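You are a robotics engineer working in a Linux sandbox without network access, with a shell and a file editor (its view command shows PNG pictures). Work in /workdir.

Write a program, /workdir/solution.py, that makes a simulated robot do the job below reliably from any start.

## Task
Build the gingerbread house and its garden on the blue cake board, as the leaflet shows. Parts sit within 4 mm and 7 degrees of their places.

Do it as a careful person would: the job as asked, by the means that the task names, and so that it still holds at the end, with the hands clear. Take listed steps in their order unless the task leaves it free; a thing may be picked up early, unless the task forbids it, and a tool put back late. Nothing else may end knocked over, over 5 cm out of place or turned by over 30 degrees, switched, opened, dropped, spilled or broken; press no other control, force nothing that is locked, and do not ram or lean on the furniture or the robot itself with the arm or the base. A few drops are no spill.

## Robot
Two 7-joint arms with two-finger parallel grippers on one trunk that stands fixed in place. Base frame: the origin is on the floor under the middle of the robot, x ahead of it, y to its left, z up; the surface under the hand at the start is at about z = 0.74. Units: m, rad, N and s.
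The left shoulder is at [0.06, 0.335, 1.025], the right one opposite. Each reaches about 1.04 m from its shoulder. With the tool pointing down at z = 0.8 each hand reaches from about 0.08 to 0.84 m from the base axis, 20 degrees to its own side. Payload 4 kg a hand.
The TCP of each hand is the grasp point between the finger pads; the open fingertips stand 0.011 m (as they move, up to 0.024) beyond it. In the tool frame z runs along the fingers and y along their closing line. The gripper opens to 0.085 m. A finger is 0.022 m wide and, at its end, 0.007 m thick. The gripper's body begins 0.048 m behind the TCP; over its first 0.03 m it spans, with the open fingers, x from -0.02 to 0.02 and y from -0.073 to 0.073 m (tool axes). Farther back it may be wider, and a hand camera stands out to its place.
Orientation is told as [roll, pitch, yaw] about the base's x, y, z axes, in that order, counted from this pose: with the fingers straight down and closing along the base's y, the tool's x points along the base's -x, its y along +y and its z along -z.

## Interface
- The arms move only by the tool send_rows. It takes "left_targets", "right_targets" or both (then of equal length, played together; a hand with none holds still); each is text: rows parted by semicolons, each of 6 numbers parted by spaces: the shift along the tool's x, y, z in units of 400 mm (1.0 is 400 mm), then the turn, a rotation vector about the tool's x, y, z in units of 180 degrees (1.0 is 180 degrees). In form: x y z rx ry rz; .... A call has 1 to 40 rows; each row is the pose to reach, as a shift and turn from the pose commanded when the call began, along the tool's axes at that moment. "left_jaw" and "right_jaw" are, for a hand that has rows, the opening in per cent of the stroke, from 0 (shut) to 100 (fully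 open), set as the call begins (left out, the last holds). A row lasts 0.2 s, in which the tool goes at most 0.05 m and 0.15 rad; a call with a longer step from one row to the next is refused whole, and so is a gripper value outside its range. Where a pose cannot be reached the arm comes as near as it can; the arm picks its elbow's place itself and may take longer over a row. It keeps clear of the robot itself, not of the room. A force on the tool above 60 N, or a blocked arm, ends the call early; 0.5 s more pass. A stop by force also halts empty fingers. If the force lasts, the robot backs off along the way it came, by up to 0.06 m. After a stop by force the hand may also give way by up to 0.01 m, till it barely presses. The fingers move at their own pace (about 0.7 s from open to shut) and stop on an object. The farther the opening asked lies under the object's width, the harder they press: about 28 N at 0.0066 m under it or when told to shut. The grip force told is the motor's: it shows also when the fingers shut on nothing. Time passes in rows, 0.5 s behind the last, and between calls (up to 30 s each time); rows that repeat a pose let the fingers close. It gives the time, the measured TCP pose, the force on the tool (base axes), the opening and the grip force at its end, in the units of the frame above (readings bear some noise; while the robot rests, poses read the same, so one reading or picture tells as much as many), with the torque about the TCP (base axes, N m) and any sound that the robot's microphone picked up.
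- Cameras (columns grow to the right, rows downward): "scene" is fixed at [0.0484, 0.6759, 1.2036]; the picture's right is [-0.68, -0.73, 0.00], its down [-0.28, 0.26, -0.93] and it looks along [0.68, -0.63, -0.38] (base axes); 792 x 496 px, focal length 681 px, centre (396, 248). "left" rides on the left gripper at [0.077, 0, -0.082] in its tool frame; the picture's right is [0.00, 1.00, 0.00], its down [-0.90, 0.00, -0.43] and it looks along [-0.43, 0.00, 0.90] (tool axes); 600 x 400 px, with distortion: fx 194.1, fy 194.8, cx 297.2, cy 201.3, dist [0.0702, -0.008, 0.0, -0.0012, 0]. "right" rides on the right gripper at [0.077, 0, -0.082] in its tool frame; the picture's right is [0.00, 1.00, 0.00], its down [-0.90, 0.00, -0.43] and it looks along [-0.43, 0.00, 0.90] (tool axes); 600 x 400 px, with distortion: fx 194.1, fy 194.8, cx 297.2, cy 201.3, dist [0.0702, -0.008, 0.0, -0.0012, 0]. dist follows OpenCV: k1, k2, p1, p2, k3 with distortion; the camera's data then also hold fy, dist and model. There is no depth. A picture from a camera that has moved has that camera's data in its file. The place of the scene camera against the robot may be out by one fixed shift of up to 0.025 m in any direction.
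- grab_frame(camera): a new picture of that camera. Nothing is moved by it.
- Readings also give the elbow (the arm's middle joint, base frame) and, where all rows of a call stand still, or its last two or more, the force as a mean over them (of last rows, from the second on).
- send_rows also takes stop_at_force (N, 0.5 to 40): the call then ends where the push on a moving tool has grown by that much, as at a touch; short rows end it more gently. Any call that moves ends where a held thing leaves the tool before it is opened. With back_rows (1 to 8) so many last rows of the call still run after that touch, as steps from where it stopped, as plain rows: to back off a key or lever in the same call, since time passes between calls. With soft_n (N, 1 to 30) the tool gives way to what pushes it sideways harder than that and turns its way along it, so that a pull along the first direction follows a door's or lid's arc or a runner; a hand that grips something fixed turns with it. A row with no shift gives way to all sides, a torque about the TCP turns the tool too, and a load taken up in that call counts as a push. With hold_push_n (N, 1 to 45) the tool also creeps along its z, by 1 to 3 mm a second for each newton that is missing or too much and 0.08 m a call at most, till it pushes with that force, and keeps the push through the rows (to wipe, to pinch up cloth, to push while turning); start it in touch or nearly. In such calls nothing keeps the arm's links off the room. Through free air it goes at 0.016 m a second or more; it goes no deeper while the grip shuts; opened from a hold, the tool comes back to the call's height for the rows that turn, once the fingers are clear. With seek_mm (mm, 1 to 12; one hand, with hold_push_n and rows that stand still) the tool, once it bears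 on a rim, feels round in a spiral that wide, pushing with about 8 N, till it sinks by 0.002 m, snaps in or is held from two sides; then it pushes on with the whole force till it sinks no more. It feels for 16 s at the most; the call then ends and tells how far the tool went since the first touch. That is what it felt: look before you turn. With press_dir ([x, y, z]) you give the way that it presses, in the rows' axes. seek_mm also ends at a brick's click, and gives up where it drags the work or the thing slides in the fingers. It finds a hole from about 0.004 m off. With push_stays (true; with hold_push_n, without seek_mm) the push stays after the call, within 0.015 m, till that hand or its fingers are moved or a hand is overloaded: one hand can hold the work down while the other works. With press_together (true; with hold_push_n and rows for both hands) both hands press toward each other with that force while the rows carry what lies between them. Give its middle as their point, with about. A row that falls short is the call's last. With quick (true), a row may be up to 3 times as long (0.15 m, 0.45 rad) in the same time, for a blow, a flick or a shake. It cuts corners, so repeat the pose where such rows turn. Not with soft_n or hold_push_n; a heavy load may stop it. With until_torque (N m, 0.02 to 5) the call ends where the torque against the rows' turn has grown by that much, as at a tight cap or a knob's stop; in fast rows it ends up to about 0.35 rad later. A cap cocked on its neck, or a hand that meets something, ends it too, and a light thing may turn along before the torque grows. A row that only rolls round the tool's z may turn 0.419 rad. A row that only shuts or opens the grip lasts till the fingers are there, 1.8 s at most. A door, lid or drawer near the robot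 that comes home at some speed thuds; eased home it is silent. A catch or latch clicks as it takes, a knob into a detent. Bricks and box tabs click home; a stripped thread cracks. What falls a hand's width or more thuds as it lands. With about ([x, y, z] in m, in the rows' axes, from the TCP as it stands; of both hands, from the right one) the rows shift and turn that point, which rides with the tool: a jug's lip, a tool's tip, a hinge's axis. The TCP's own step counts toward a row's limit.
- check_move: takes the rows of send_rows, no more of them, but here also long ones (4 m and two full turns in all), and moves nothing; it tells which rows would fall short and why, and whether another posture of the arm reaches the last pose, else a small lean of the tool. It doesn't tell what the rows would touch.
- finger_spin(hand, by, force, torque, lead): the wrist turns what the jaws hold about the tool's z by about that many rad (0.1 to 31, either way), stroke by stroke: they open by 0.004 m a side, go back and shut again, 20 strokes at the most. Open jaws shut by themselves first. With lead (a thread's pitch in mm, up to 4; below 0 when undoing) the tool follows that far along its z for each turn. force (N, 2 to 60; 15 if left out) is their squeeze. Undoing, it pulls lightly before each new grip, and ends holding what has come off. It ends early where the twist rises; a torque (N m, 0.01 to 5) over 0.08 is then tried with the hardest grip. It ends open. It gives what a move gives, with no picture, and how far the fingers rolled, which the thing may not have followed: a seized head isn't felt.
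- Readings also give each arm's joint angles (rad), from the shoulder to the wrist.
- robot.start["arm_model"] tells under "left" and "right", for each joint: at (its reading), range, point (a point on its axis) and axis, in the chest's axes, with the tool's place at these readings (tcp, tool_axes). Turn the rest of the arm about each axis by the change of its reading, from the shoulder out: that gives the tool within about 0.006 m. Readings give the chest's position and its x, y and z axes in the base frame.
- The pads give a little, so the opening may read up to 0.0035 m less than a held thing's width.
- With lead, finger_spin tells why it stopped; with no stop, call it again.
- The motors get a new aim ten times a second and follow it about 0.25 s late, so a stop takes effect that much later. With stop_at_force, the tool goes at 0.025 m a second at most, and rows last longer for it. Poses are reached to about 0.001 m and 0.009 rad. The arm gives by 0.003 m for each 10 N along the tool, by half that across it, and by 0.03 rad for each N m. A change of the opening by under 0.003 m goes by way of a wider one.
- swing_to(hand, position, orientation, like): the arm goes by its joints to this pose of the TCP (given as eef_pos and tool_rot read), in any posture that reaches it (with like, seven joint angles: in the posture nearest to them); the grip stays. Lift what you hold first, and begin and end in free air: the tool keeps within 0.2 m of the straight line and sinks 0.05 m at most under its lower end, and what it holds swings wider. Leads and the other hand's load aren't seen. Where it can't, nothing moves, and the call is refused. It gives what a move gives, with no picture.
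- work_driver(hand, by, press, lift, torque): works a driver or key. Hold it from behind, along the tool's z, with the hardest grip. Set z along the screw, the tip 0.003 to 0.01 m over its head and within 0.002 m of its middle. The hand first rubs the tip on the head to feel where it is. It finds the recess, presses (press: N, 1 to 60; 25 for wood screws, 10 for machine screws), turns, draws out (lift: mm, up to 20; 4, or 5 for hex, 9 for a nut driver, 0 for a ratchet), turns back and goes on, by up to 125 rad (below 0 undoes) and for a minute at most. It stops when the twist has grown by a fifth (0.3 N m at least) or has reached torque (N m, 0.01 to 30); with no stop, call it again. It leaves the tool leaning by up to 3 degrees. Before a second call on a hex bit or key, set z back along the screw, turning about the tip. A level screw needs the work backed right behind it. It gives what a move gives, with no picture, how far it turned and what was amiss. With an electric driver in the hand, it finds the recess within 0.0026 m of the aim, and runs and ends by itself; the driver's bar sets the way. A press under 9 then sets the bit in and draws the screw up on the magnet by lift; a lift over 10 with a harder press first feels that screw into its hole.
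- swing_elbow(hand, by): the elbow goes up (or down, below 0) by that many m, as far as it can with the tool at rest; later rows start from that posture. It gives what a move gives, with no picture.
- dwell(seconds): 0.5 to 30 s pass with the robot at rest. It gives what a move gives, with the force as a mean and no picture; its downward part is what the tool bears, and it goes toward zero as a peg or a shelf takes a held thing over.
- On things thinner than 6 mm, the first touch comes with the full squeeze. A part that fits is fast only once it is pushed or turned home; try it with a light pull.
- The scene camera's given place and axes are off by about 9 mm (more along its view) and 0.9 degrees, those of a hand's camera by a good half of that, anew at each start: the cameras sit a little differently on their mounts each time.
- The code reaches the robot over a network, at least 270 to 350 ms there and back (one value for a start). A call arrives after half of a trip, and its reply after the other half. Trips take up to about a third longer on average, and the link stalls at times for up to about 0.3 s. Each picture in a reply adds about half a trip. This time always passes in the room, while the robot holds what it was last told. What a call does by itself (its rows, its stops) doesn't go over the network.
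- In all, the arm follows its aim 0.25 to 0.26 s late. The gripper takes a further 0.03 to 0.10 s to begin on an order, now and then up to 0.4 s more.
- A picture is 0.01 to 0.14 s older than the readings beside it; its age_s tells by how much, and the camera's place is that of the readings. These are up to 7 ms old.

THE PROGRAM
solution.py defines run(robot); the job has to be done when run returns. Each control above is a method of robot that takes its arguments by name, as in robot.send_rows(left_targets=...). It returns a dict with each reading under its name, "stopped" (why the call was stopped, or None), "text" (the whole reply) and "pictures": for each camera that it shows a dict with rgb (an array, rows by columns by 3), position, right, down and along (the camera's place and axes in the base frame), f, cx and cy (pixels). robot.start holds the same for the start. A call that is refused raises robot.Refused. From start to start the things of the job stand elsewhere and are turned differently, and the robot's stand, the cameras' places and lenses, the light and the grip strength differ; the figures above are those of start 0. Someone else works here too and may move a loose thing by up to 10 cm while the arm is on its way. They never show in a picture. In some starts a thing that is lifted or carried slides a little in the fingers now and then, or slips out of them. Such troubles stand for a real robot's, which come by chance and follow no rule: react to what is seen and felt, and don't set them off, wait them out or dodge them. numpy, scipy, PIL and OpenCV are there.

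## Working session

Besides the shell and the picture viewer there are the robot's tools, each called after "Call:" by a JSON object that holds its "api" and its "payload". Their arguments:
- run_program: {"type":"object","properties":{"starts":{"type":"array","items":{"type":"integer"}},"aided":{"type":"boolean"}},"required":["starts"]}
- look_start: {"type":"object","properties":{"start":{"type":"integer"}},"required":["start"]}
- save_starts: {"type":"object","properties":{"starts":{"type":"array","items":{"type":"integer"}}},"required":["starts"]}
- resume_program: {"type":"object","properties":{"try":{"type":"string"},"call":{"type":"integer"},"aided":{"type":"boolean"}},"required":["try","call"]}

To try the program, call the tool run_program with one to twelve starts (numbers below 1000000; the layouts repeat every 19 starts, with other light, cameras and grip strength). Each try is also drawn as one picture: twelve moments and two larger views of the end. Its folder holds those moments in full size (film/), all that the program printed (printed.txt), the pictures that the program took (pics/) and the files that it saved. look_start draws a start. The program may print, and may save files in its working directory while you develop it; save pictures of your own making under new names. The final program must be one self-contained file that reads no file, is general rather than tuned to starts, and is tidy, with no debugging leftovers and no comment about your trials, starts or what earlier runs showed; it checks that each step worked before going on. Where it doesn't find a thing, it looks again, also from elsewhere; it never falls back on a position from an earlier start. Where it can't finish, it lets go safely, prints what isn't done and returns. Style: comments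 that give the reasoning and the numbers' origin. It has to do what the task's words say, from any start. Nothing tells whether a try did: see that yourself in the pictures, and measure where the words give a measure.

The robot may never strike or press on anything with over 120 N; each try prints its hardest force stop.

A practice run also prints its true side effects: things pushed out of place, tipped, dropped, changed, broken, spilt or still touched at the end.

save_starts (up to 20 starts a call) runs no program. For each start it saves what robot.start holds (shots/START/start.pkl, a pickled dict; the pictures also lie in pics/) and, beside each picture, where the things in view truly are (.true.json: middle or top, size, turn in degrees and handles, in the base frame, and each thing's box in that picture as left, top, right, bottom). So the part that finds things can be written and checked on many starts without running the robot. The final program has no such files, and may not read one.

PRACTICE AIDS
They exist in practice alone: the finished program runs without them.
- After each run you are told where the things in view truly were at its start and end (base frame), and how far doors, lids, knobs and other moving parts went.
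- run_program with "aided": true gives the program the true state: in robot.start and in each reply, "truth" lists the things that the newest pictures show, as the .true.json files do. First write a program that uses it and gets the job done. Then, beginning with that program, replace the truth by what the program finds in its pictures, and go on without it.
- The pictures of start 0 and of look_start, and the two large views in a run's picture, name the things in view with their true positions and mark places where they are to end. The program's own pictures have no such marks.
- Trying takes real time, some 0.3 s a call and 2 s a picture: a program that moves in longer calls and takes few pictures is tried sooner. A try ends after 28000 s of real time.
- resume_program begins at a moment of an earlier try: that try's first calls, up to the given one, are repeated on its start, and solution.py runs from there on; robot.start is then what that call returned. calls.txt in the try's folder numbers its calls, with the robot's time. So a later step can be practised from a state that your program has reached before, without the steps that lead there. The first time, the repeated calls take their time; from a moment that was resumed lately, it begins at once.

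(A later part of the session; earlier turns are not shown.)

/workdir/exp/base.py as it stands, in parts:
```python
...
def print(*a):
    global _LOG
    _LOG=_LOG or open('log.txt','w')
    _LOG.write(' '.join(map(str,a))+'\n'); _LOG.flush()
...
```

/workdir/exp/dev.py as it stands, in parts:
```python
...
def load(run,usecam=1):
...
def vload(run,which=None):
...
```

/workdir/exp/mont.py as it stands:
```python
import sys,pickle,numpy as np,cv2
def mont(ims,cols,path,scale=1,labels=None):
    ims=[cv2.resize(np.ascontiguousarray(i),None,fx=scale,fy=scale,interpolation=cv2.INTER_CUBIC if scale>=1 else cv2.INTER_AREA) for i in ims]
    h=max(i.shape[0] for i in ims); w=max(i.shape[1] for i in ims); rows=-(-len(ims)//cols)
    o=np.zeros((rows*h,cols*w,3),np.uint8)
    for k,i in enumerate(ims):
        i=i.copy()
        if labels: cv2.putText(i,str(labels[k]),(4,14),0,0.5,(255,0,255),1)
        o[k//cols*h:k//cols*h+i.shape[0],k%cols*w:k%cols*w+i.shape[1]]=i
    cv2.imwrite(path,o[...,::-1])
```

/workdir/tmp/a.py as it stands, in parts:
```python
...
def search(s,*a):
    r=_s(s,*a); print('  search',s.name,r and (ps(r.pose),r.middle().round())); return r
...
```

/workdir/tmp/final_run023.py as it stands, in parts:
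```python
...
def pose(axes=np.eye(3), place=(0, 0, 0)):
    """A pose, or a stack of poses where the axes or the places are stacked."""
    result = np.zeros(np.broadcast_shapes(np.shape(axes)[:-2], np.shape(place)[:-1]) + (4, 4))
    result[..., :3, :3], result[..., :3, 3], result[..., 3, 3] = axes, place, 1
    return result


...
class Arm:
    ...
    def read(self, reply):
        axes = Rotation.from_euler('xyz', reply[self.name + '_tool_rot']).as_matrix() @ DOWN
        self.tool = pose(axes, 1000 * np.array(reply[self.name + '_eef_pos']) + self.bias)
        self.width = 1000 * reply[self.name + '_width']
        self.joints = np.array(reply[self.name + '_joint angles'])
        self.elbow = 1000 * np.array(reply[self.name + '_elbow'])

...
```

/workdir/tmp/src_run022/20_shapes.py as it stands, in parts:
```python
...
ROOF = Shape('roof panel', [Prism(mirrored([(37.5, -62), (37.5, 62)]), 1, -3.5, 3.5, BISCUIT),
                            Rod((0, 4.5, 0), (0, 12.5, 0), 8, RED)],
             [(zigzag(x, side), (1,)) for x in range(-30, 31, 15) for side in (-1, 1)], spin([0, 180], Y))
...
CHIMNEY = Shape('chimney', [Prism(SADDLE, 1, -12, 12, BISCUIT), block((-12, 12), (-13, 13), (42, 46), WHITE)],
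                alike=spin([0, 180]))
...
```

```bash
cd /workdir; grep -E 'roof' runs/025_start103/log.txt | cut -c1-230 | head -12; cat exp/show.py; grep -n "^ROOF" -B8 -A8 src/20_shapes.py; grep -n "^PACKED" -B3 -A12 src/20_shapes.py
```

```text
[126 r207 c23 s172] search roof panel [ 691.5 -320.9  761.2] z[0.94 0.33 0.  ] x[-0.33  0.94 -0.  ] (6.7s)
[126 r214 c30 s172] search roof panel [ 594.2 -473.2  746.9] z[-0.85  0.53  0.04] x[0.53 0.85 0.05] (3.3s)
[285 r480 c54 s433] choose roof panel 2.4 right (0.1s)
[285 r480 c54 s433] choose roof panel 13.3 right (0.1s)
[289 r486 c54 s443] TAKE right roof panel w15.8 at [ 0. 31. -0.] z [-0. -1.  0.] y [-1.  0. -0.] lean 0 wider (np.float64(0.0),)  [ 691. -321.  770.]
[298 r494 c54 s453] measure roof panel True [55] moved [ 0.5 -0.5 -0.5  0.3 -0.1  0.1] blur 0.78 fit 277 0.92 credit 0.86 9501 (0.1s)
[307 r502 c54 s466] PUT right roof panel [30.3 25.  72.7]
[317 r517 c55 s480] measure roof panel True [56, 57] moved [-0.1  0.1  0.4 -0.6  0.   0.1] blur 0.53 fit 462 0.64 credit 0.73 12538 (0.4s)
[325 r529 c56 s490] measure roof panel True [58, 59] moved [-0.1 -0.4  0.1 -0.1  0.1 -0.3] blur 0.55 fit 469 0.73 credit 0.77 6551 (0.2s)
[325 r529 c56 s490] RELEASE roof panel 0.18 [-0.6 -0.1 -0.4 -0.   0.1  0. ]
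[329 r535 c57 s495] measure roof panel True [60, 61] moved [ 0.2 -0.7  0.1 -0.  -0.1  0.3] blur 0.55 fit 565 0.88 credit 0.76 5725 (0.1s)
[329 r535 c57 s495] put SITS roof panel 0.23 [-0.3 -0.8 -0.3 -0.1  0.   0.3] (2.5s)
"""show.py run shape n... : draws the shape's bodies as the program had them just after each picture (snapshot of the next picture if +)"""
exec(open('exp/dev.py').read())
run,name=sys.argv[1:3]; ns=sys.argv[3:]
A,V=vload(run,[int(n.rstrip('+'))+k for n in ns for k in (0,1)]); ims=[]
for n in ns:
    v=V[int(n.rstrip('+'))]; B=V[v.n+1].bodies if n[-1]=='+' else v.bodies
    bs=[b for b in B if b.shape.name.startswith(name)]
    b=min(bs,key=lambda b:(b.arm is None,norm(carried(b.place(v),b.shape.middle[None])[0]-v.tools[v.arm][:3,3])))
    if os.environ.get('AT'): b=min(bs,key=lambda b:norm(carried(b.place(v),b.shape.middle[None])[0]-eval(os.environ['AT'])))
    m=carried(b.place(v),b.shape.middle[None])[0]
    t=min([t for t in v.truth or [] if name in t['name']],key=lambda t:norm(np.array(t['centre'])*1000-m),default=None)
    print(n,v.arm.name,'held' if b.arm else '',m.round(1),'truth',t and (t['centre'],t['yaw'],t.get('tilt')),'credit %.2f %d'%credit(b,[v],B))
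    ims.append(fitto(draw(v,[b],B,3,pad=int(os.environ.get('PAD',20))),400,330))
mont(ims,3,'tmp/o.png',labels=ns)
225-WINDOW = gable('window gable', [(29.5, 0)], [arc((0, 39.5), 14), [(-14, 39.5), (14, 39.5)], [(0, 25.5), (0, 53.5)]])
226-TIERS = [(28, 0), (28, 3), (17, 25), (23.5, 25), (12.5, 46), (18.5, 46)]
227-FORKED = plate('forked tree half', TIERS + [(10, 64), (6.5, 64), (4.5, 62), (4.5, 32)], face=GREEN)
228-POINTED = plate('pointed tree half', [(4.5, 32), (4.5, 2), (6.5, 0)] + TIERS + [(8.5, 67), (13, 67), (0, 94)],
229-                face=GREEN)
230-FENCE = plate('fence', [(40, 0)] + picket(33.3)[1:] + picket(11.1),
231-              [[(-37, 13.7), (37, 13.7)]] + [[(x, 9.5), (x, 29)] for x in (-33.3, -11.1, 11.1, 33.3)])
232-GATE = plate('gate', [(20, 0), (20, 34), (11, 41.5), (0, 45)])
233:ROOF = Shape('roof panel', [Prism(mirrored([(37.5, -62), (37.5, 62)]), 1, -3.5, 3.5, BISCUIT),
234-                            Rod((0, 4.5, 0), (0, 12.5, 0), 8, RED)],
235-             [(zigzag(x, side), (1,)) for x in range(-30, 31, 15) for side in (-1, 1)], spin([0, 180], Y))
236-SADDLE = mirrored([(0, 15), (15, 0), (18.5, 0), (19, 7.5), (11, 16), (11, 42)])
237-CHIMNEY = Shape('chimney', [Prism(SADDLE, 1, -12, 12, BISCUIT), block((-12, 12), (-13, 13), (42, 46), WHITE)],
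238-                alike=spin([0, 180]))
239-LOLLIPOP = Shape('lollipop', [Rod((0, 0, 52), (0, 0, 52), 11.6, RED), Rod((0, 0, 3), (0, 0, 42), 3, WHITE)],
240-                 alike=spin(np.arange(0, 360, 15)), step=2)
241-LOLLIPOP.keys = np.array([(0, 0, 0), (0, 0, 52.)])
284-             + rails((-32, 32), 0) + rails((-33, 211), 70)
285-             + [block((-33, 211), (y - 4, y + 4), (0, 10)) for y in (168, 241)]
286-             + [peg(x, 0, 9, (0, 18)) for x in (120, 180)], step=8)
287:PACKED = {RACK: [(shape, shift((x, 65 * row, 0)))
288-                 for x, column in ((0, (WALL, WALL, DOOR, WINDOW)), (-135, (FORKED, FORKED, POINTED, POINTED)))
289-                 for row, shape in enumerate(column)],
290-          TRAY: [(GATE, shift((0, 0, 0))), (FENCE, shift((26, 70, 0))), (FENCE, shift((150, 70, 0)))]}
291-BASES = [BOARD, BARE_BOARD, RACK, TRAY]
292-
293-# The leaflet's steps, with each part's place on the board; within a step the order is free. The places
294-# follow from the beads and the parts' sizes: a roof panel lies on the gables' slopes, against their hooks.
295-STEPS = [[(WALL, shift((36 * side, 25, 0)) @ spin(90)) for side in (-1, 1)],
296-         [(DOOR, shift((0, -17, 0))), (WINDOW, shift((0, 67, 0)))],
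297-         [(ROOF, shift((30.3 * side, 25, 72.7)) @ spin(45 * side, Y) @ spin(90, X)) for side in (-1, 1)],
298-         [(CHIMNEY, shift((0, 25, 92.9)))],
299-         [(FORKED, shift((108 * side, 30, 0))) for side in (-1, 1)],
```

```bash
cd /workdir; export OMP_NUM_THREADS=1 OPENBLAS_NUM_THREADS=1; cat exp/dev.py; python - <<'E'
import pickle,numpy as np,cv2
np.set_printoptions(suppress=True,precision=2)
ims=[]
for n in (62,63,64,65,66,67):
    d=pickle.load(open('/workdir/runs/025_start103/v%03d.pkl'%n,'rb'))
    ims.append(d['rgb'])
    print(n,d['arm'],[(b[1][:3,3],b[1][:3,1],b[2]) for b in d['bodies'] if b[0]=='roof panel'])
    print([t for t in d['truth'] or [] if 'roof' in str(t.get('name'))])
cv2.imwrite('/workdir/tmp/o.png',np.vstack([np.hstack(ims[:3]),np.hstack(ims[3:])])[...,::-1])
E
```

```text
"""offline helpers: loads src/*.py into this namespace"""
import glob,pickle,sys,time,os
for f in sorted(glob.glob('/workdir/src/*.py')): exec(compile(open(f).read(),f,'exec'))
sys.path.insert(0,'/workdir/exp')
from mont import mont
np.set_printoptions(suppress=True,linewidth=200,precision=2)
class FakeArm:
    def __init__(s,name,lens): s.name=name; s.lens=lens; s.whites=[]; s.mount=Body(None,MOUNT,spreads((6,6,9),.012)); s.side=1 if name=='left' else -1
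def tool_of(l,h): return pose(Rotation.from_euler('xyz',l[h+'_tool_rot']).as_matrix()@np.diag([-1,1,-1]),np.array(l[h+'_eef_pos'])*1000)
def load(run,usecam=1):
    L=pickle.load(open(f'/workdir/runs/{run}/log.pkl','rb'))
    A={h:FakeArm(h,L['start']['pictures'][h]) for h in('left','right')}
    V=[]
    for l in L['log']:
        if l['cam']=='scene': continue
        p=l['reply']['pictures'][l['cam']]; tools={A[h]:tool_of(l['last'],h) for h in A}
        c=pose(np.array([p['right'],p['down'],p['along']]).T,np.array(p['position'])*1000)@inv(MOUNT)
        if usecam==1: tools[A[l['cam']]]=c
        if usecam==2: tools[A[l['cam']]][:3,:3]=c[:3,:3]
        v=View(A[l['cam']],tools,{A[h]:l['last'][h+'_width']*1000 for h in A},p['rgb']); v.arm.whites.append(white_of(v.rgb)); v.tag=l['tag']; v.given=c; V.append(v)
    return A,V,L['start']['truth']
def draw(v,movers,bodies=(),scale=3,crop=True,reach=2,pad=15):
    im=cv2.resize(v.rgb,None,fx=scale,fy=scale,interpolation=cv2.INTER_CUBIC); allp=[]
    for b in movers:
        P,O,K=v.outline(b,list({*bodies,*movers}))
        if not len(P): continue
        px,w,_,_=v.slopes(b,P,O); off,cl=v.offsets(px,w,K,reach); allp.append(px)
        for p,o,c,wi in zip(px,off,cl,w):
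            q=tuple(np.round((p+.5)*scale-.5).astype(int).tolist())
            cv2.circle(im,q,1,(0,255,0) if c>.3 and abs(o)<1 else (0,255,255) if c>.3 else (255,0,255),-1)
    if crop and allp:
        a=np.vstack(allp); lo=np.maximum(a.min(0)-pad,0).astype(int)*scale; hi=(a.max(0)+pad).astype(int)*scale; im=im[lo[1]:hi[1],lo[0]:hi[0]]
    return im
def fitto(im,w,h):
    s=min(w/im.shape[1],h/im.shape[0]); return cv2.resize(im,None,fx=s,fy=s,interpolation=cv2.INTER_AREA if s<1 else cv2.INTER_CUBIC)
def ortho(v,at,ur,vr,res,step=10):
    U,W=np.meshgrid(np.arange(*ur,res),np.arange(vr[1],vr[0],-res))
    uv=v.pixels(carried(inv(v.camera)@at,np.stack([U,W,0*U],-1)))[0].astype(np.float32)
    im=cv2.remap(v.rgb,uv[...,0],uv[...,1],cv2.INTER_CUBIC)
    for a in range(-(-ur[0]//step)*step,ur[1],step):
        x=round((a-ur[0])/res)
        if a%(2*step)==0: cv2.putText(im,str(a),(x-10,10),0,.35,(0,0,255),1)
        for b in range(-(-vr[0]//step)*step,vr[1],step):
            y=round((vr[1]-b)/res); cv2.circle(im,(x,y),1,(255,0,255) if (a%50 or b%50) else (0,255,0),-1)
    for b in range(-(-vr[0]//(2*step))*2*step,vr[1],2*step): cv2.putText(im,str(b),(0,round((vr[1]-b)/res)+4),0,.35,(0,0,255),1)
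    return im
def tpose(t): return shift(np.array(t['centre'])*1000)@spin(t['yaw'])
def cal(run):
    A,V,T=load(run); bp,M=pickle.load(open('/workdir/tmp/cal.pkl','rb'))[run,1]
    for h in A: A[h].mount.pose=M[h]
    return A,V,T,Body(BOARD,bp)
def resid(v,b,bodies=(),reach=2):
    P,O,K=v.outline(b,list({*bodies,b}))
    if not len(P): return np.zeros((0,9))
    px,w,J,_=v.slopes(b,P,O); off,cl=v.offsets(px,w,K,reach); sc=norm(J[:,:3],axis=1)
    return np.c_[P,O,K,off/sc,sc][(cl>.3)&(np.abs(off)<1.6)]
SH={'gingerbread wall':WALL,'gingerbread door gable':DOOR,'gingerbread window gable':WINDOW,'forked tree half':FORKED,'pointed tree half':POINTED,'gingerbread fence':FENCE,'gingerbread gate':GATE}
def plates(T): return [Body(SH[t['name']],tpose(t)@shift((0,0,-SH[t['name']].box[1,2]/2)),spreads(3,.03)) for t in T if t['name'] in SH]
def racks(T):
    w=sorted([t for t in T if t['name']=='gingerbread wall'],key=lambda t:t['centre'][0])[0]; g=[t for t in T if 'gate' in t['name']][0]
    return [Body(RACK,tpose(w)@shift((0,0,-28))),Body(TRAY,tpose(g)@shift((0,0,-22.5)))]
NAMED={s.name:s for s in PARTS+[BOARD,RACK,TRAY]}
class FakeRobot:
    def __init__(s,lens):
        s.start={'pictures':lens,'chest position':[0,0,1.025]}
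        for h,sd in(('left',1),('right',-1)):
            s.start.update({h+'_tool_rot':[0,0,0],h+'_eef_pos':[.4,.47*sd,1.],h+'_width':.085,h+'_joint angles':[0]*7,h+'_elbow':[0,0,0]})
def bodies_of(snap,A):
    out=[]
    for name,at,arm,box in snap:
        if name=='leaflet': b=leaflet(at,box[1,1])
        elif name in NAMED: b=Body(NAMED[name],at,spreads(3,.03))
        else: continue
        b.arm=A.get(arm); out.append(b)
    return out
def vload(run,which=None):
    d=glob.glob(f'/workdir/runs/{run}')[0]; R=FakeRobot(pickle.load(open(d+'/lens.pkl','rb')))
    A={h:Arm(R,h) for h in('left','right')}; A['left'].other=A['right']; A['right'].other=A['left']
    F=sorted(glob.glob(d+'/v[0-9]*.pkl')); V={}
    last=pickle.load(open(F[-1],'rb')); mounts=pickle.load(open(d+'/end.pkl','rb'))['mounts'] if os.path.exists(d+'/end.pkl') else last['mounts']
    for h in A: A[h].mount.pose=mounts[h]
    for f in F:
        n=int(os.path.basename(f)[1:-4])
        if which is not None and n not in which: continue
        p=pickle.load(open(f,'rb')); v=View(A[p['arm']],{A[h]:t for h,t in p['tools'].items()},{A[h]:w for h,w in p['widths'].items()},p['rgb'])
        v.arm.whites.append(p['white']); v.n=n; v.truth=p['truth']; v.bodies=bodies_of(p['bodies'],A); V[n]=v
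    return A,V
def wload(run,A,name='end.pkl'):
    p=pickle.load(open(f'/workdir/runs/{run}/{name}','rb')); return bodies_of(p['bodies'] if isinstance(p,dict) else p,A)
62 right [(array([697.73,  -1.74, 825.06]), array([ 0.02, -0.71,  0.7 ]), None), (array([ 594.21, -473.23,  746.92]), array([-0.  ,  0.06, -1.  ]), None)]
[{'name': 'gingerbread roof panel', 'centre': [0.698, -0.008, 0.831], 'size': [0.075, 0.124, 0.024], 'yaw': 92.0, 'tilt': 45, 'foot_top_z': [0.796, 0.866]}, {'name': 'gingerbread roof panel', 'centre': [0.594, -0.474, 0.756], 'size': [0.075, 0.124, 0.024], 'yaw': 58.0, 'tilt': 4, 'foot_top_z': [0.74, 0.772]}]
63 right [(array([697.73,  -1.74, 825.06]), array([ 0.02, -0.71,  0.7 ]), None), (array([ 594.21, -473.23,  746.92]), array([-0.  ,  0.06, -1.  ]), None)]
[{'name': 'gingerbread roof panel', 'centre': [0.698, -0.008, 0.831], 'size': [0.075, 0.124, 0.024], 'yaw': 92.0, 'tilt': 45, 'foot_top_z': [0.796, 0.866]}, {'name': 'gingerbread roof panel', 'centre': [0.594, -0.474, 0.756], 'size': [0.075, 0.124, 0.024], 'yaw': 58.0, 'tilt': 4, 'foot_top_z': [0.74, 0.772]}]
64 right [(array([697.73,  -1.74, 825.06]), array([ 0.02, -0.71,  0.7 ]), None), (array([19.98,  0.  , 12.45]), array([-0., -0.,  1.]), 'right')]
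[{'name': 'gingerbread roof panel', 'centre': [0.698, -0.008, 0.831], 'size': [0.075, 0.124, 0.024], 'yaw': 92.0, 'tilt': 45, 'foot_top_z': [0.796, 0.866]}, {'name': 'gingerbread roof panel', 'centre': [0.521, -0.135, 0.822], 'size': [0.075, 0.124, 0.024], 'yaw': 50.0, 'tilt': 59, 'foot_top_z': [0.768, 0.876]}]
65 left [(array([697.73,  -1.74, 825.06]), array([ 0.02, -0.71,  0.7 ]), None), (array([19.98,  0.  , 12.45]), array([-0., -0.,  1.]), 'right')]
[{'name': 'gingerbread roof panel', 'centre': [0.698, -0.008, 0.831], 'size': [0.075, 0.124, 0.024], 'yaw': 92.0, 'tilt': 45, 'foot_top_z': [0.796, 0.866]}, {'name': 'gingerbread roof panel', 'centre': [0.521, -0.135, 0.822], 'size': [0.075, 0.124, 0.024], 'yaw': 50.0, 'tilt': 59, 'foot_top_z': [0.768, 0.876]}]
66 left [(array([697.73,  -1.74, 825.06]), array([ 0.02, -0.71,  0.7 ]), None), (array([20.15, -0.12, 11.97]), array([-0.  ,  0.02,  1.  ]), 'right')]
[{'name': 'gingerbread roof panel', 'centre': [0.698, -0.008, 0.831], 'size': [0.075, 0.124, 0.024], 'yaw': 92.0, 'tilt': 45, 'foot_top_z': [0.796, 0.866]}, {'name': 'gingerbread roof panel', 'centre': [0.521, -0.135, 0.822], 'size': [0.075, 0.124, 0.024], 'yaw': 50.0, 'tilt': 59, 'foot_top_z': [0.768, 0.876]}]
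67 left [(array([697.73,  -1.74, 825.06]), array([ 0.02, -0.71,  0.7 ]), None), (array([20.15, -0.12, 11.97]), array([-0.  ,  0.02,  1.  ]), 'right')]
[{'name': 'gingerbread roof panel', 'centre': [0.698, -0.008, 0.831], 'size': [0.075, 0.124, 0.024], 'yaw': 92.0, 'tilt': 45, 'foot_top_z': [0.796, 0.866]}, {'name': 'gingerbread roof panel', 'centre': [0.521, -0.135, 0.822], 'size': [0.075, 0.124, 0.024], 'yaw': 50.0, 'tilt': 59, 'foot_top_z': [0.768, 0.876]}]
```

View /workdir/tmp/o.png

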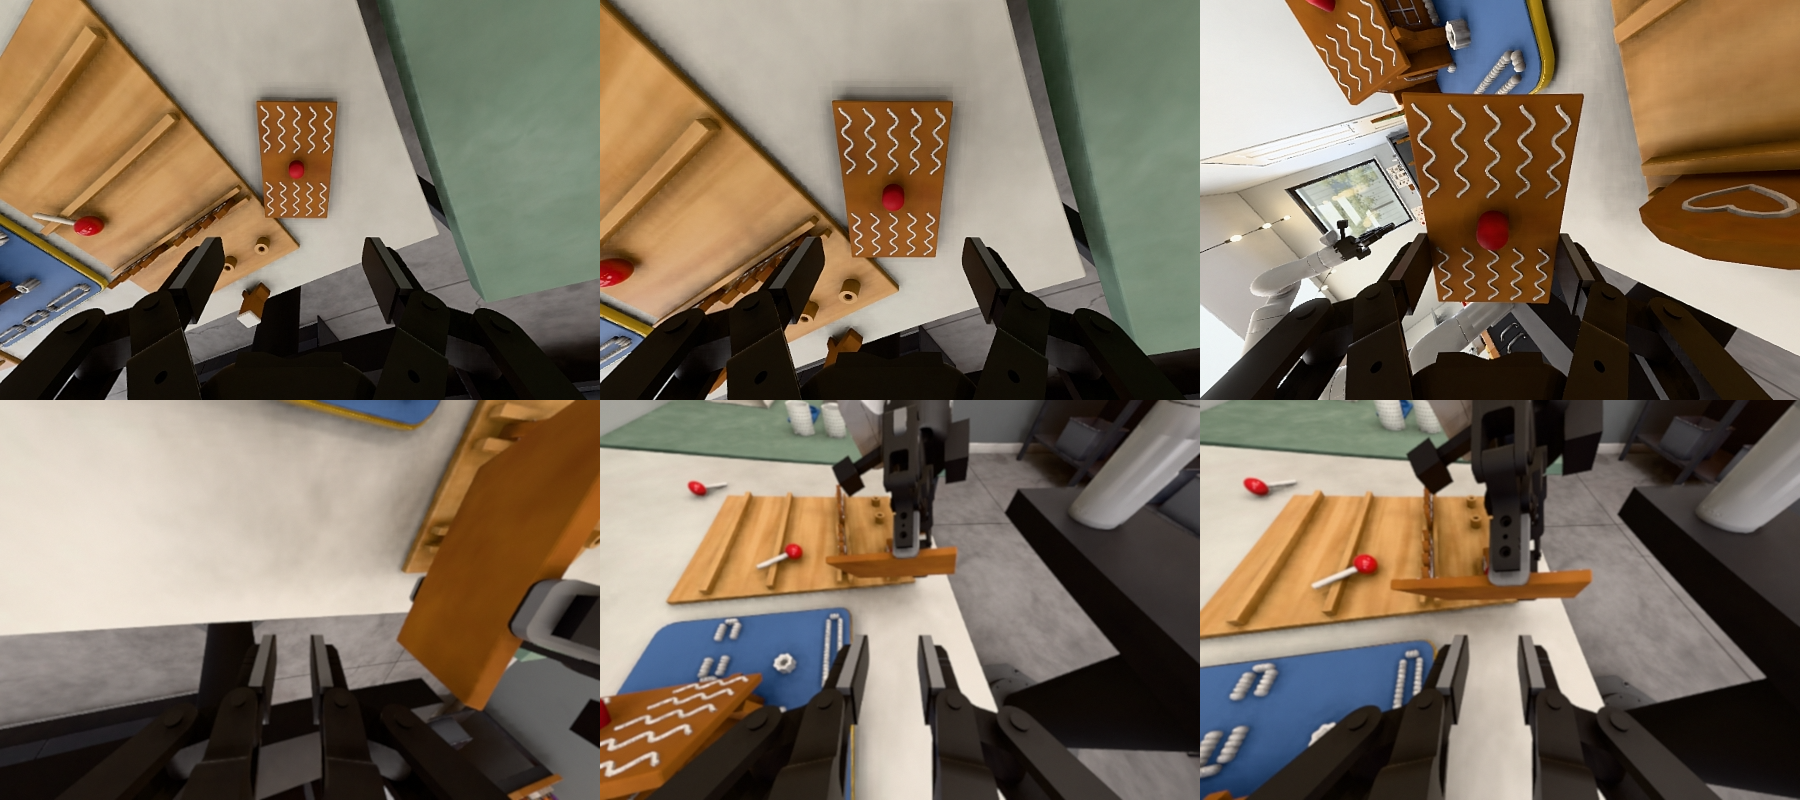

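```bash
cd /workdir; export OMP_NUM_THREADS=1 OPENBLAS_NUM_THREADS=1
cat > exp/t025.py <<'E'
exec(open('exp/dev.py').read())
A,V=vload('025_start103',range(0,24))
B=V[23].bodies if len(V[23].bodies)>10 else None
views=[v for n,v in V.items() if len(v.bodies)<10]; print(len(views))
others=[b for b in B if not (b.shape is ROOF and b.pose[1,3]<-400) and b.shape not in (CHIMNEY,)]
_c=credit
def credit(b,v,o):
    r=_c(b,v,o); print('  ',b.pose[:3,3],'up %.2f'%b.pose[2,1],'fit',np.array(LAST[0][0]),'credit',np.array(r),'worth %.2f'%(LAST[0][0][1]*r[0]*r[1]**.2)); return r
_f=fit; LAST=[0]
def fit(*a,**k): LAST[0]=_f(*a,**k); return LAST[0]
for i in range(int(sys.argv[1])):
    b=search(ROOF,views,others,(280,-750,744),(1020,750,790),740); print('=>',b and (b.pose[:3,3],b.pose[2,1]))
E
time python exp/t025.py 5 2>&1 | grep -E '=>|up -?[01]\.[09]' | cut -c1-150 | head -70; sed -n 242,246p src/20_shapes.py; grep -n "def gripper" -A32 src/*.py | cut -c1-150; sed -n 100,141p src/20_shapes.py
```

```text
   [ 594.13 -473.2   747.42] up 1.00 fit [1612.      0.97] credit [    0.88 10156.59] worth 5.39
   [ 595.51 -474.81  743.37] up 1.00 fit [1588.      0.51] credit [   0.85 9960.  ] worth 2.71
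   [ 594.24 -473.24  746.87] up -1.00 fit [628.     0.93] credit [   0.85 9820.88] worth 5.02
   [ 594.23 -473.26  746.87] up -1.00 fit [621.     0.94] credit [   0.86 9821.4 ] worth 5.06
   [ 594.24 -473.25  746.91] up -1.00 fit [634.     0.93] credit [   0.86 9819.6 ] worth 5.03
   [ 595.17 -473.62  747.45] up 0.99 fit [1610.     0.5] credit [    0.84 10047.21] worth 2.69
   [ 594.12 -473.21  747.42] up 1.00 fit [1612.      0.97] credit [    0.88 10156.95] worth 5.40
   [ 594.23 -473.25  746.88] up -1.00 fit [630.     0.94] credit [   0.84 9746.75] worth 4.94
   [ 594.22 -473.25  746.87] up -1.00 fit [621.     0.94] credit [   0.84 9748.39] worth 4.95
   [ 594.22 -473.24  746.92] up -1.00 fit [634.     0.94] credit [   0.84 9745.67] worth 4.95
=> (array([ 594.12, -473.21,  747.42]), np.float64(0.997860971491194))
   [ 594.55 -473.37  746.7 ] up 1.00 fit [1606.     0.5] credit [    0.83 10129.99] worth 2.65
   [ 594.21 -473.26  746.85] up -1.00 fit [612.     0.95] credit [   0.86 9819.31] worth 5.10
   [ 594.24 -473.25  746.85] up -1.00 fit [627.     0.94] credit [   0.86 9819.2 ] worth 5.05
   [ 594.26 -473.25  746.88] up -1.00 fit [633.     0.94] credit [   0.84 9745.58] worth 4.94
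   [ 594.13 -473.2   747.43] up 1.00 fit [1611.      0.97] credit [    0.88 10157.25] worth 5.39
   [ 594.21 -473.23  746.87] up -1.00 fit [614.     0.94] credit [   0.84 9746.87] worth 4.97
   [ 594.23 -473.25  746.84] up -1.00 fit [629.     0.94] credit [   0.84 9745.12] worth 4.95
   [ 594.26 -473.26  746.88] up -1.00 fit [631.     0.94] credit [   0.86 9818.93] worth 5.05
=> (array([ 594.13, -473.2 ,  747.43]), np.float64(0.9978483352733046))
   [ 594.12 -473.2   747.42] up 1.00 fit [1612.      0.97] credit [    0.88 10156.8 ] worth 5.39
   [ 594.12 -473.2   747.42] up 1.00 fit [1610.      0.97] credit [    0.88 10156.31] worth 5.38
   [ 594.24 -473.26  746.86] up -1.00 fit [623.     0.94] credit [   0.86 9819.27] worth 5.07
   [ 594.22 -473.23  746.84] up -1.00 fit [634.     0.94] credit [   0.85 9822.15] worth 5.06
   [ 594.6  -473.39  746.82] up 1.00 fit [1608.      0.51] credit [    0.83 10117.4 ] worth 2.68
   [ 592.12 -471.99  745.7 ] up 1.00 fit [1585.      0.54] credit [    0.81 10170.53] worth 2.77
   [ 594.22 -473.24  746.86] up -1.00 fit [624.     0.94] credit [   0.84 9747.15] worth 4.98
   [ 594.22 -473.23  746.85] up -1.00 fit [635.     0.94] credit [   0.84 9747.73] worth 4.96
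=> (array([ 594.12, -473.2 ,  747.42]), np.float64(0.9978490135494554))
   [ 594.12 -473.18  747.47] up 1.00 fit [1612.      0.97] credit [    0.88 10159.04] worth 5.40
   [ 593.55 -473.09  745.35] up 1.00 fit [1588.     0.5] credit [    0.82 10085.13] worth 2.60
   [ 593.36 -472.77  746.01] up 1.00 fit [1598.      0.56] credit [    0.82 10157.7 ] worth 2.87
   [ 594.22 -473.24  746.88] up -1.00 fit [623.     0.94] credit [   0.85 9821.52] worth 5.06
   [ 594.24 -473.27  746.83] up -1.00 fit [632.     0.94] credit [   0.86 9818.78] worth 5.08
   [ 594.53 -473.38  746.72] up 1.00 fit [1601.     0.5] credit [    0.83 10122.54] worth 2.64
   [ 594.13 -473.2   747.41] up 1.00 fit [1612.      0.97] credit [    0.88 10156.4 ] worth 5.40
   [ 594.13 -473.21  747.39] up 1.00 fit [1610.      0.97] credit [    0.88 10156.15] worth 5.39
   [ 594.22 -473.25  746.89] up -1.00 fit [620.     0.94] credit [   0.84 9746.46] worth 4.98
   [ 594.24 -473.26  746.82] up -1.00 fit [636.     0.93] credit [   0.84 9745.51] worth 4.93
=> (array([ 594.12, -473.18,  747.47]), np.float64(0.9978401981317002))
   [ 594.12 -473.2   747.43] up 1.00 fit [1612.      0.97] credit [    0.88 10157.13] worth 5.40
   [ 598.43 -477.01  743.01] up 0.99 fit [1595.      0.58] credit [   0.83 9721.72] worth 3.01
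   [ 594.23 -473.26  746.87] up -1.00 fit [623.     0.94] credit [   0.86 9821.86] worth 5.08
   [ 594.23 -473.24  746.9 ] up -1.00 fit [628.     0.94] credit [   0.86 9819.62] worth 5.06
   [ 594.21 -473.23  746.89] up -1.00 fit [613.     0.95] credit [   0.86 9822.46] worth 5.09
   [ 594.59 -473.43  746.74] up 1.00 fit [1604.      0.51] credit [    0.83 10106.96] worth 2.69
   [ 594.13 -473.22  747.39] up 1.00 fit [1611.      0.97] credit [    0.88 10155.67] worth 5.39
   [ 594.24 -473.26  746.85] up -1.00 fit [629.     0.94] credit [   0.84 9746.22] worth 4.95
   [ 594.23 -473.23  746.91] up -1.00 fit [629.     0.94] credit [   0.84 9746.74] worth 4.97
   [ 594.21 -473.23  746.9 ] up -1.00 fit [614.     0.94] credit [   0.84 9748.89] worth 4.97
=> (array([ 594.12, -473.2 ,  747.43]), np.float64(0.9978517388401239))
BALL = Shape('ball', LOLLIPOP.solids[:1], step=2)
PARTS = [WALL, DOOR, WINDOW, ROOF, CHIMNEY, FORKED, POINTED, LOLLIPOP, GATE, FENCE]


def cake_board():
src/20_shapes.py:310:def gripper(width):
src/20_shapes.py-311-    """The hand in the tool frame at about this opening."""
src/20_shapes.py-312-    return linkage(4 * max(round(width / 4), 0))
src/20_shapes.py-313-
src/20_shapes.py-314-
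src/20_shapes.py-315-@lru_cache(None)
src/20_shapes.py-316-def linkage(width):
src/20_shapes.py-317-    """Each finger hangs on a four-bar linkage with 57.5 mm links."""
src/20_shapes.py-318-    a = width / 2
src/20_shapes.py-319-    tip = fingertip(width)
src/20_shapes.py-320-    elbow = np.array([57 + 5 * a / 42.5, -65 - 24 * a / 42.5])
src/20_shapes.py-321-    links = [(8, -78), (31, -92), elbow + (3, -7), elbow + (8, 0), (a + 32, tip - 48), (a + 16, tip - 38),
src/20_shapes.py-322-             (a + 3, tip - 38), (a + 1, tip - 46)]
src/20_shapes.py-323-    profiles = [([(a, tip - 38), (a + 7.5, tip - 38), (a + 7.5, tip), (a, tip)], 11),
src/20_shapes.py-324-                ([(a + 7.5, tip - 38), (a + 16, tip - 38), (a + 13, tip - 7), (a + 7.5, tip - 5)], 8), (links, 20)]
src/20_shapes.py-325-    solids = [Prism((np.array(outline) * (side, 1))[::side], 0, -half, half)
src/20_shapes.py-326-              for outline, half in profiles for side in (-1, 1)]
src/20_shapes.py-327-    hand = Shape('hand', solids + PALM.solids, cell=2, far=30)
src/20_shapes.py-328-    hand.skin = hand.skin[(hand.skin[:, 2] > -100) | (np.arange(len(hand.skin)) % 3 == 0)]      # the wrist is smooth
src/20_shapes.py-329-    return hand
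src/20_shapes.py-330-
src/20_shapes.py-331-
src/20_shapes.py-332-def fingertip(width):
src/20_shapes.py-333-    """How far the fingers reach beyond the TCP: 11 mm when open, 24 mm when shut."""
src/20_shapes.py-334-    return np.sqrt(57.5 ** 2 - (width / 2 - 5.7) ** 2) - 33.1
src/20_shapes.py-335-
            for centre, _, length in zip(*along([self.a, self.b], step)):
                yield centre + self.radius * out, out, length * 2 * np.pi * self.radius / len(out), self.face

    def corners(self, step):
        return np.vstack([group[0] for group in self.patches(step)])

    def edges(self, step):
        """A round thing's outline lies a radius beside its axis, square to the line of sight."""
        ways = directions(round(2 * np.pi * self.radius / step) + 2)
        for end, outward in ((self.a, -self.way), (self.b, self.way)):
            yield np.tile(end, (len(ways), 1)), ways, outward, NONE, self.radius, ROUND, self.face, self.face
        for side in (-1, 1) if self.length else ():
            centres = along([self.a, self.b], step)[0]
            yield centres, side * self.way, NONE, NONE, self.radius, ROUND, self.face, self.face


class Shape:
    """Solids and icing lines, with what is needed to see, avoid and grasp them."""

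    def __init__(self, name, solids, icing=(), alike=(np.eye(4),), step=3, cell=1, far=15):
        self.name, self.solids, self.icing, self.alike = name, solids, icing, np.array(alike)
        self.step, self.cell, self.far = step, cell, far    # of edge points; of the distance grid; how far that reaches
        boxes = np.array([solid.box for solid in solids])
        self.box = np.array([boxes[:, 0].min(0), boxes[:, 1].max(0)])
        self.middle, self.radius = self.box.mean(0), norm(self.box[1] - self.box[0]) / 2
        self.keys = self.corners = np.array(list(itertools.product(*self.box.T)))   # a pose's error is told at the keys

    @cached_property
    def field(self):
        grid = [np.arange(low - self.far, high + self.far + self.cell, self.cell) for low, high in self.box.T]
        field = np.full([len(g) for g in grid], self.far, np.float16)
        for solid in self.solids:
            near = tuple(slice(*np.searchsorted(g, (low - self.far, high + self.far)))
                         for g, (low, high) in zip(grid, solid.box.T))
            field[near] = np.minimum(field[near], solid.distance([g[n] for g, n in zip(grid, near)]))
        return field

    def distance(self, points):
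        """Distance of points (in the shape's frame) from its surface, below 0 inside."""
        index = ((points - self.box[0] + self.far) / self.cell + .5).astype(int)
        return self.field.take(np.ravel_multi_index(np.moveaxis(index, -1, 0), self.field.shape, 'clip')).astype(float)

real	0m10.427s
user	0m9.977s
sys	0m0.441s
```

```bash
cd /workdir; export OMP_NUM_THREADS=1 OPENBLAS_NUM_THREADS=1; diff -r src tmp/src_run022 && echo src-same; grep -n "blocks(" src/*.py; grep -n "^PALM" -A8 src/20_shapes.py; python - <<'E'
exec(open('exp/ed.py').read())
import inspect
print(open('exp/ed.py').read())
E
```

```text
src-same
src/20_shapes.py:142:    def blocks(self, eye, points):
src/30_vision.py:124:                self.covers[shape, at.tobytes()] = shape.blocks(carried(inv(at), eye[None])[0], carried(inv(at), far))
src/30_vision.py:135:            result[~result] = shape.blocks(carried(back, eye[None])[0], carried(back, points[~result]))
305:PALM = Shape('hand', [block((-20, 20), (-36, 36), (-95, -52)), peg(0, 0, 40, (-150, -92)), peg(0, 0, 47, (-350, -150)),
306-                      block((-58, -30), (-20, 20), (-120, -78)), block((35, 87), (-45, 45), (-162, -138)),
307-                      Prism([(30, -130), (82, -124), (100, -90), (70, -80), (58, -106), (30, -112)], 1, -22, 22)])
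308-
309-
310-def gripper(width):
311-    """The hand in the tool frame at about this opening."""
312-    return linkage(4 * max(round(width / 4), 0))
313-
def sub(f,a,b,n=1):
    f=[g for g in __import__('glob').glob('/workdir/src/*.py') if f in g][0] if '/' not in f else f
    s=open(f).read(); assert s.count(a)>=1,(f,a); open(f,'w').write(s.replace(a,b) if n==0 else s.replace(a,b,n))
def between(f,a,b,new):
    f=[g for g in __import__('glob').glob('/workdir/src/*.py') if f in g][0] if '/' not in f else f
    s=open(f).read(); i=s.index(a); j=s.index(b,i+1) if b else len(s); open(f,'w').write(s[:i]+new+s[j:])
```

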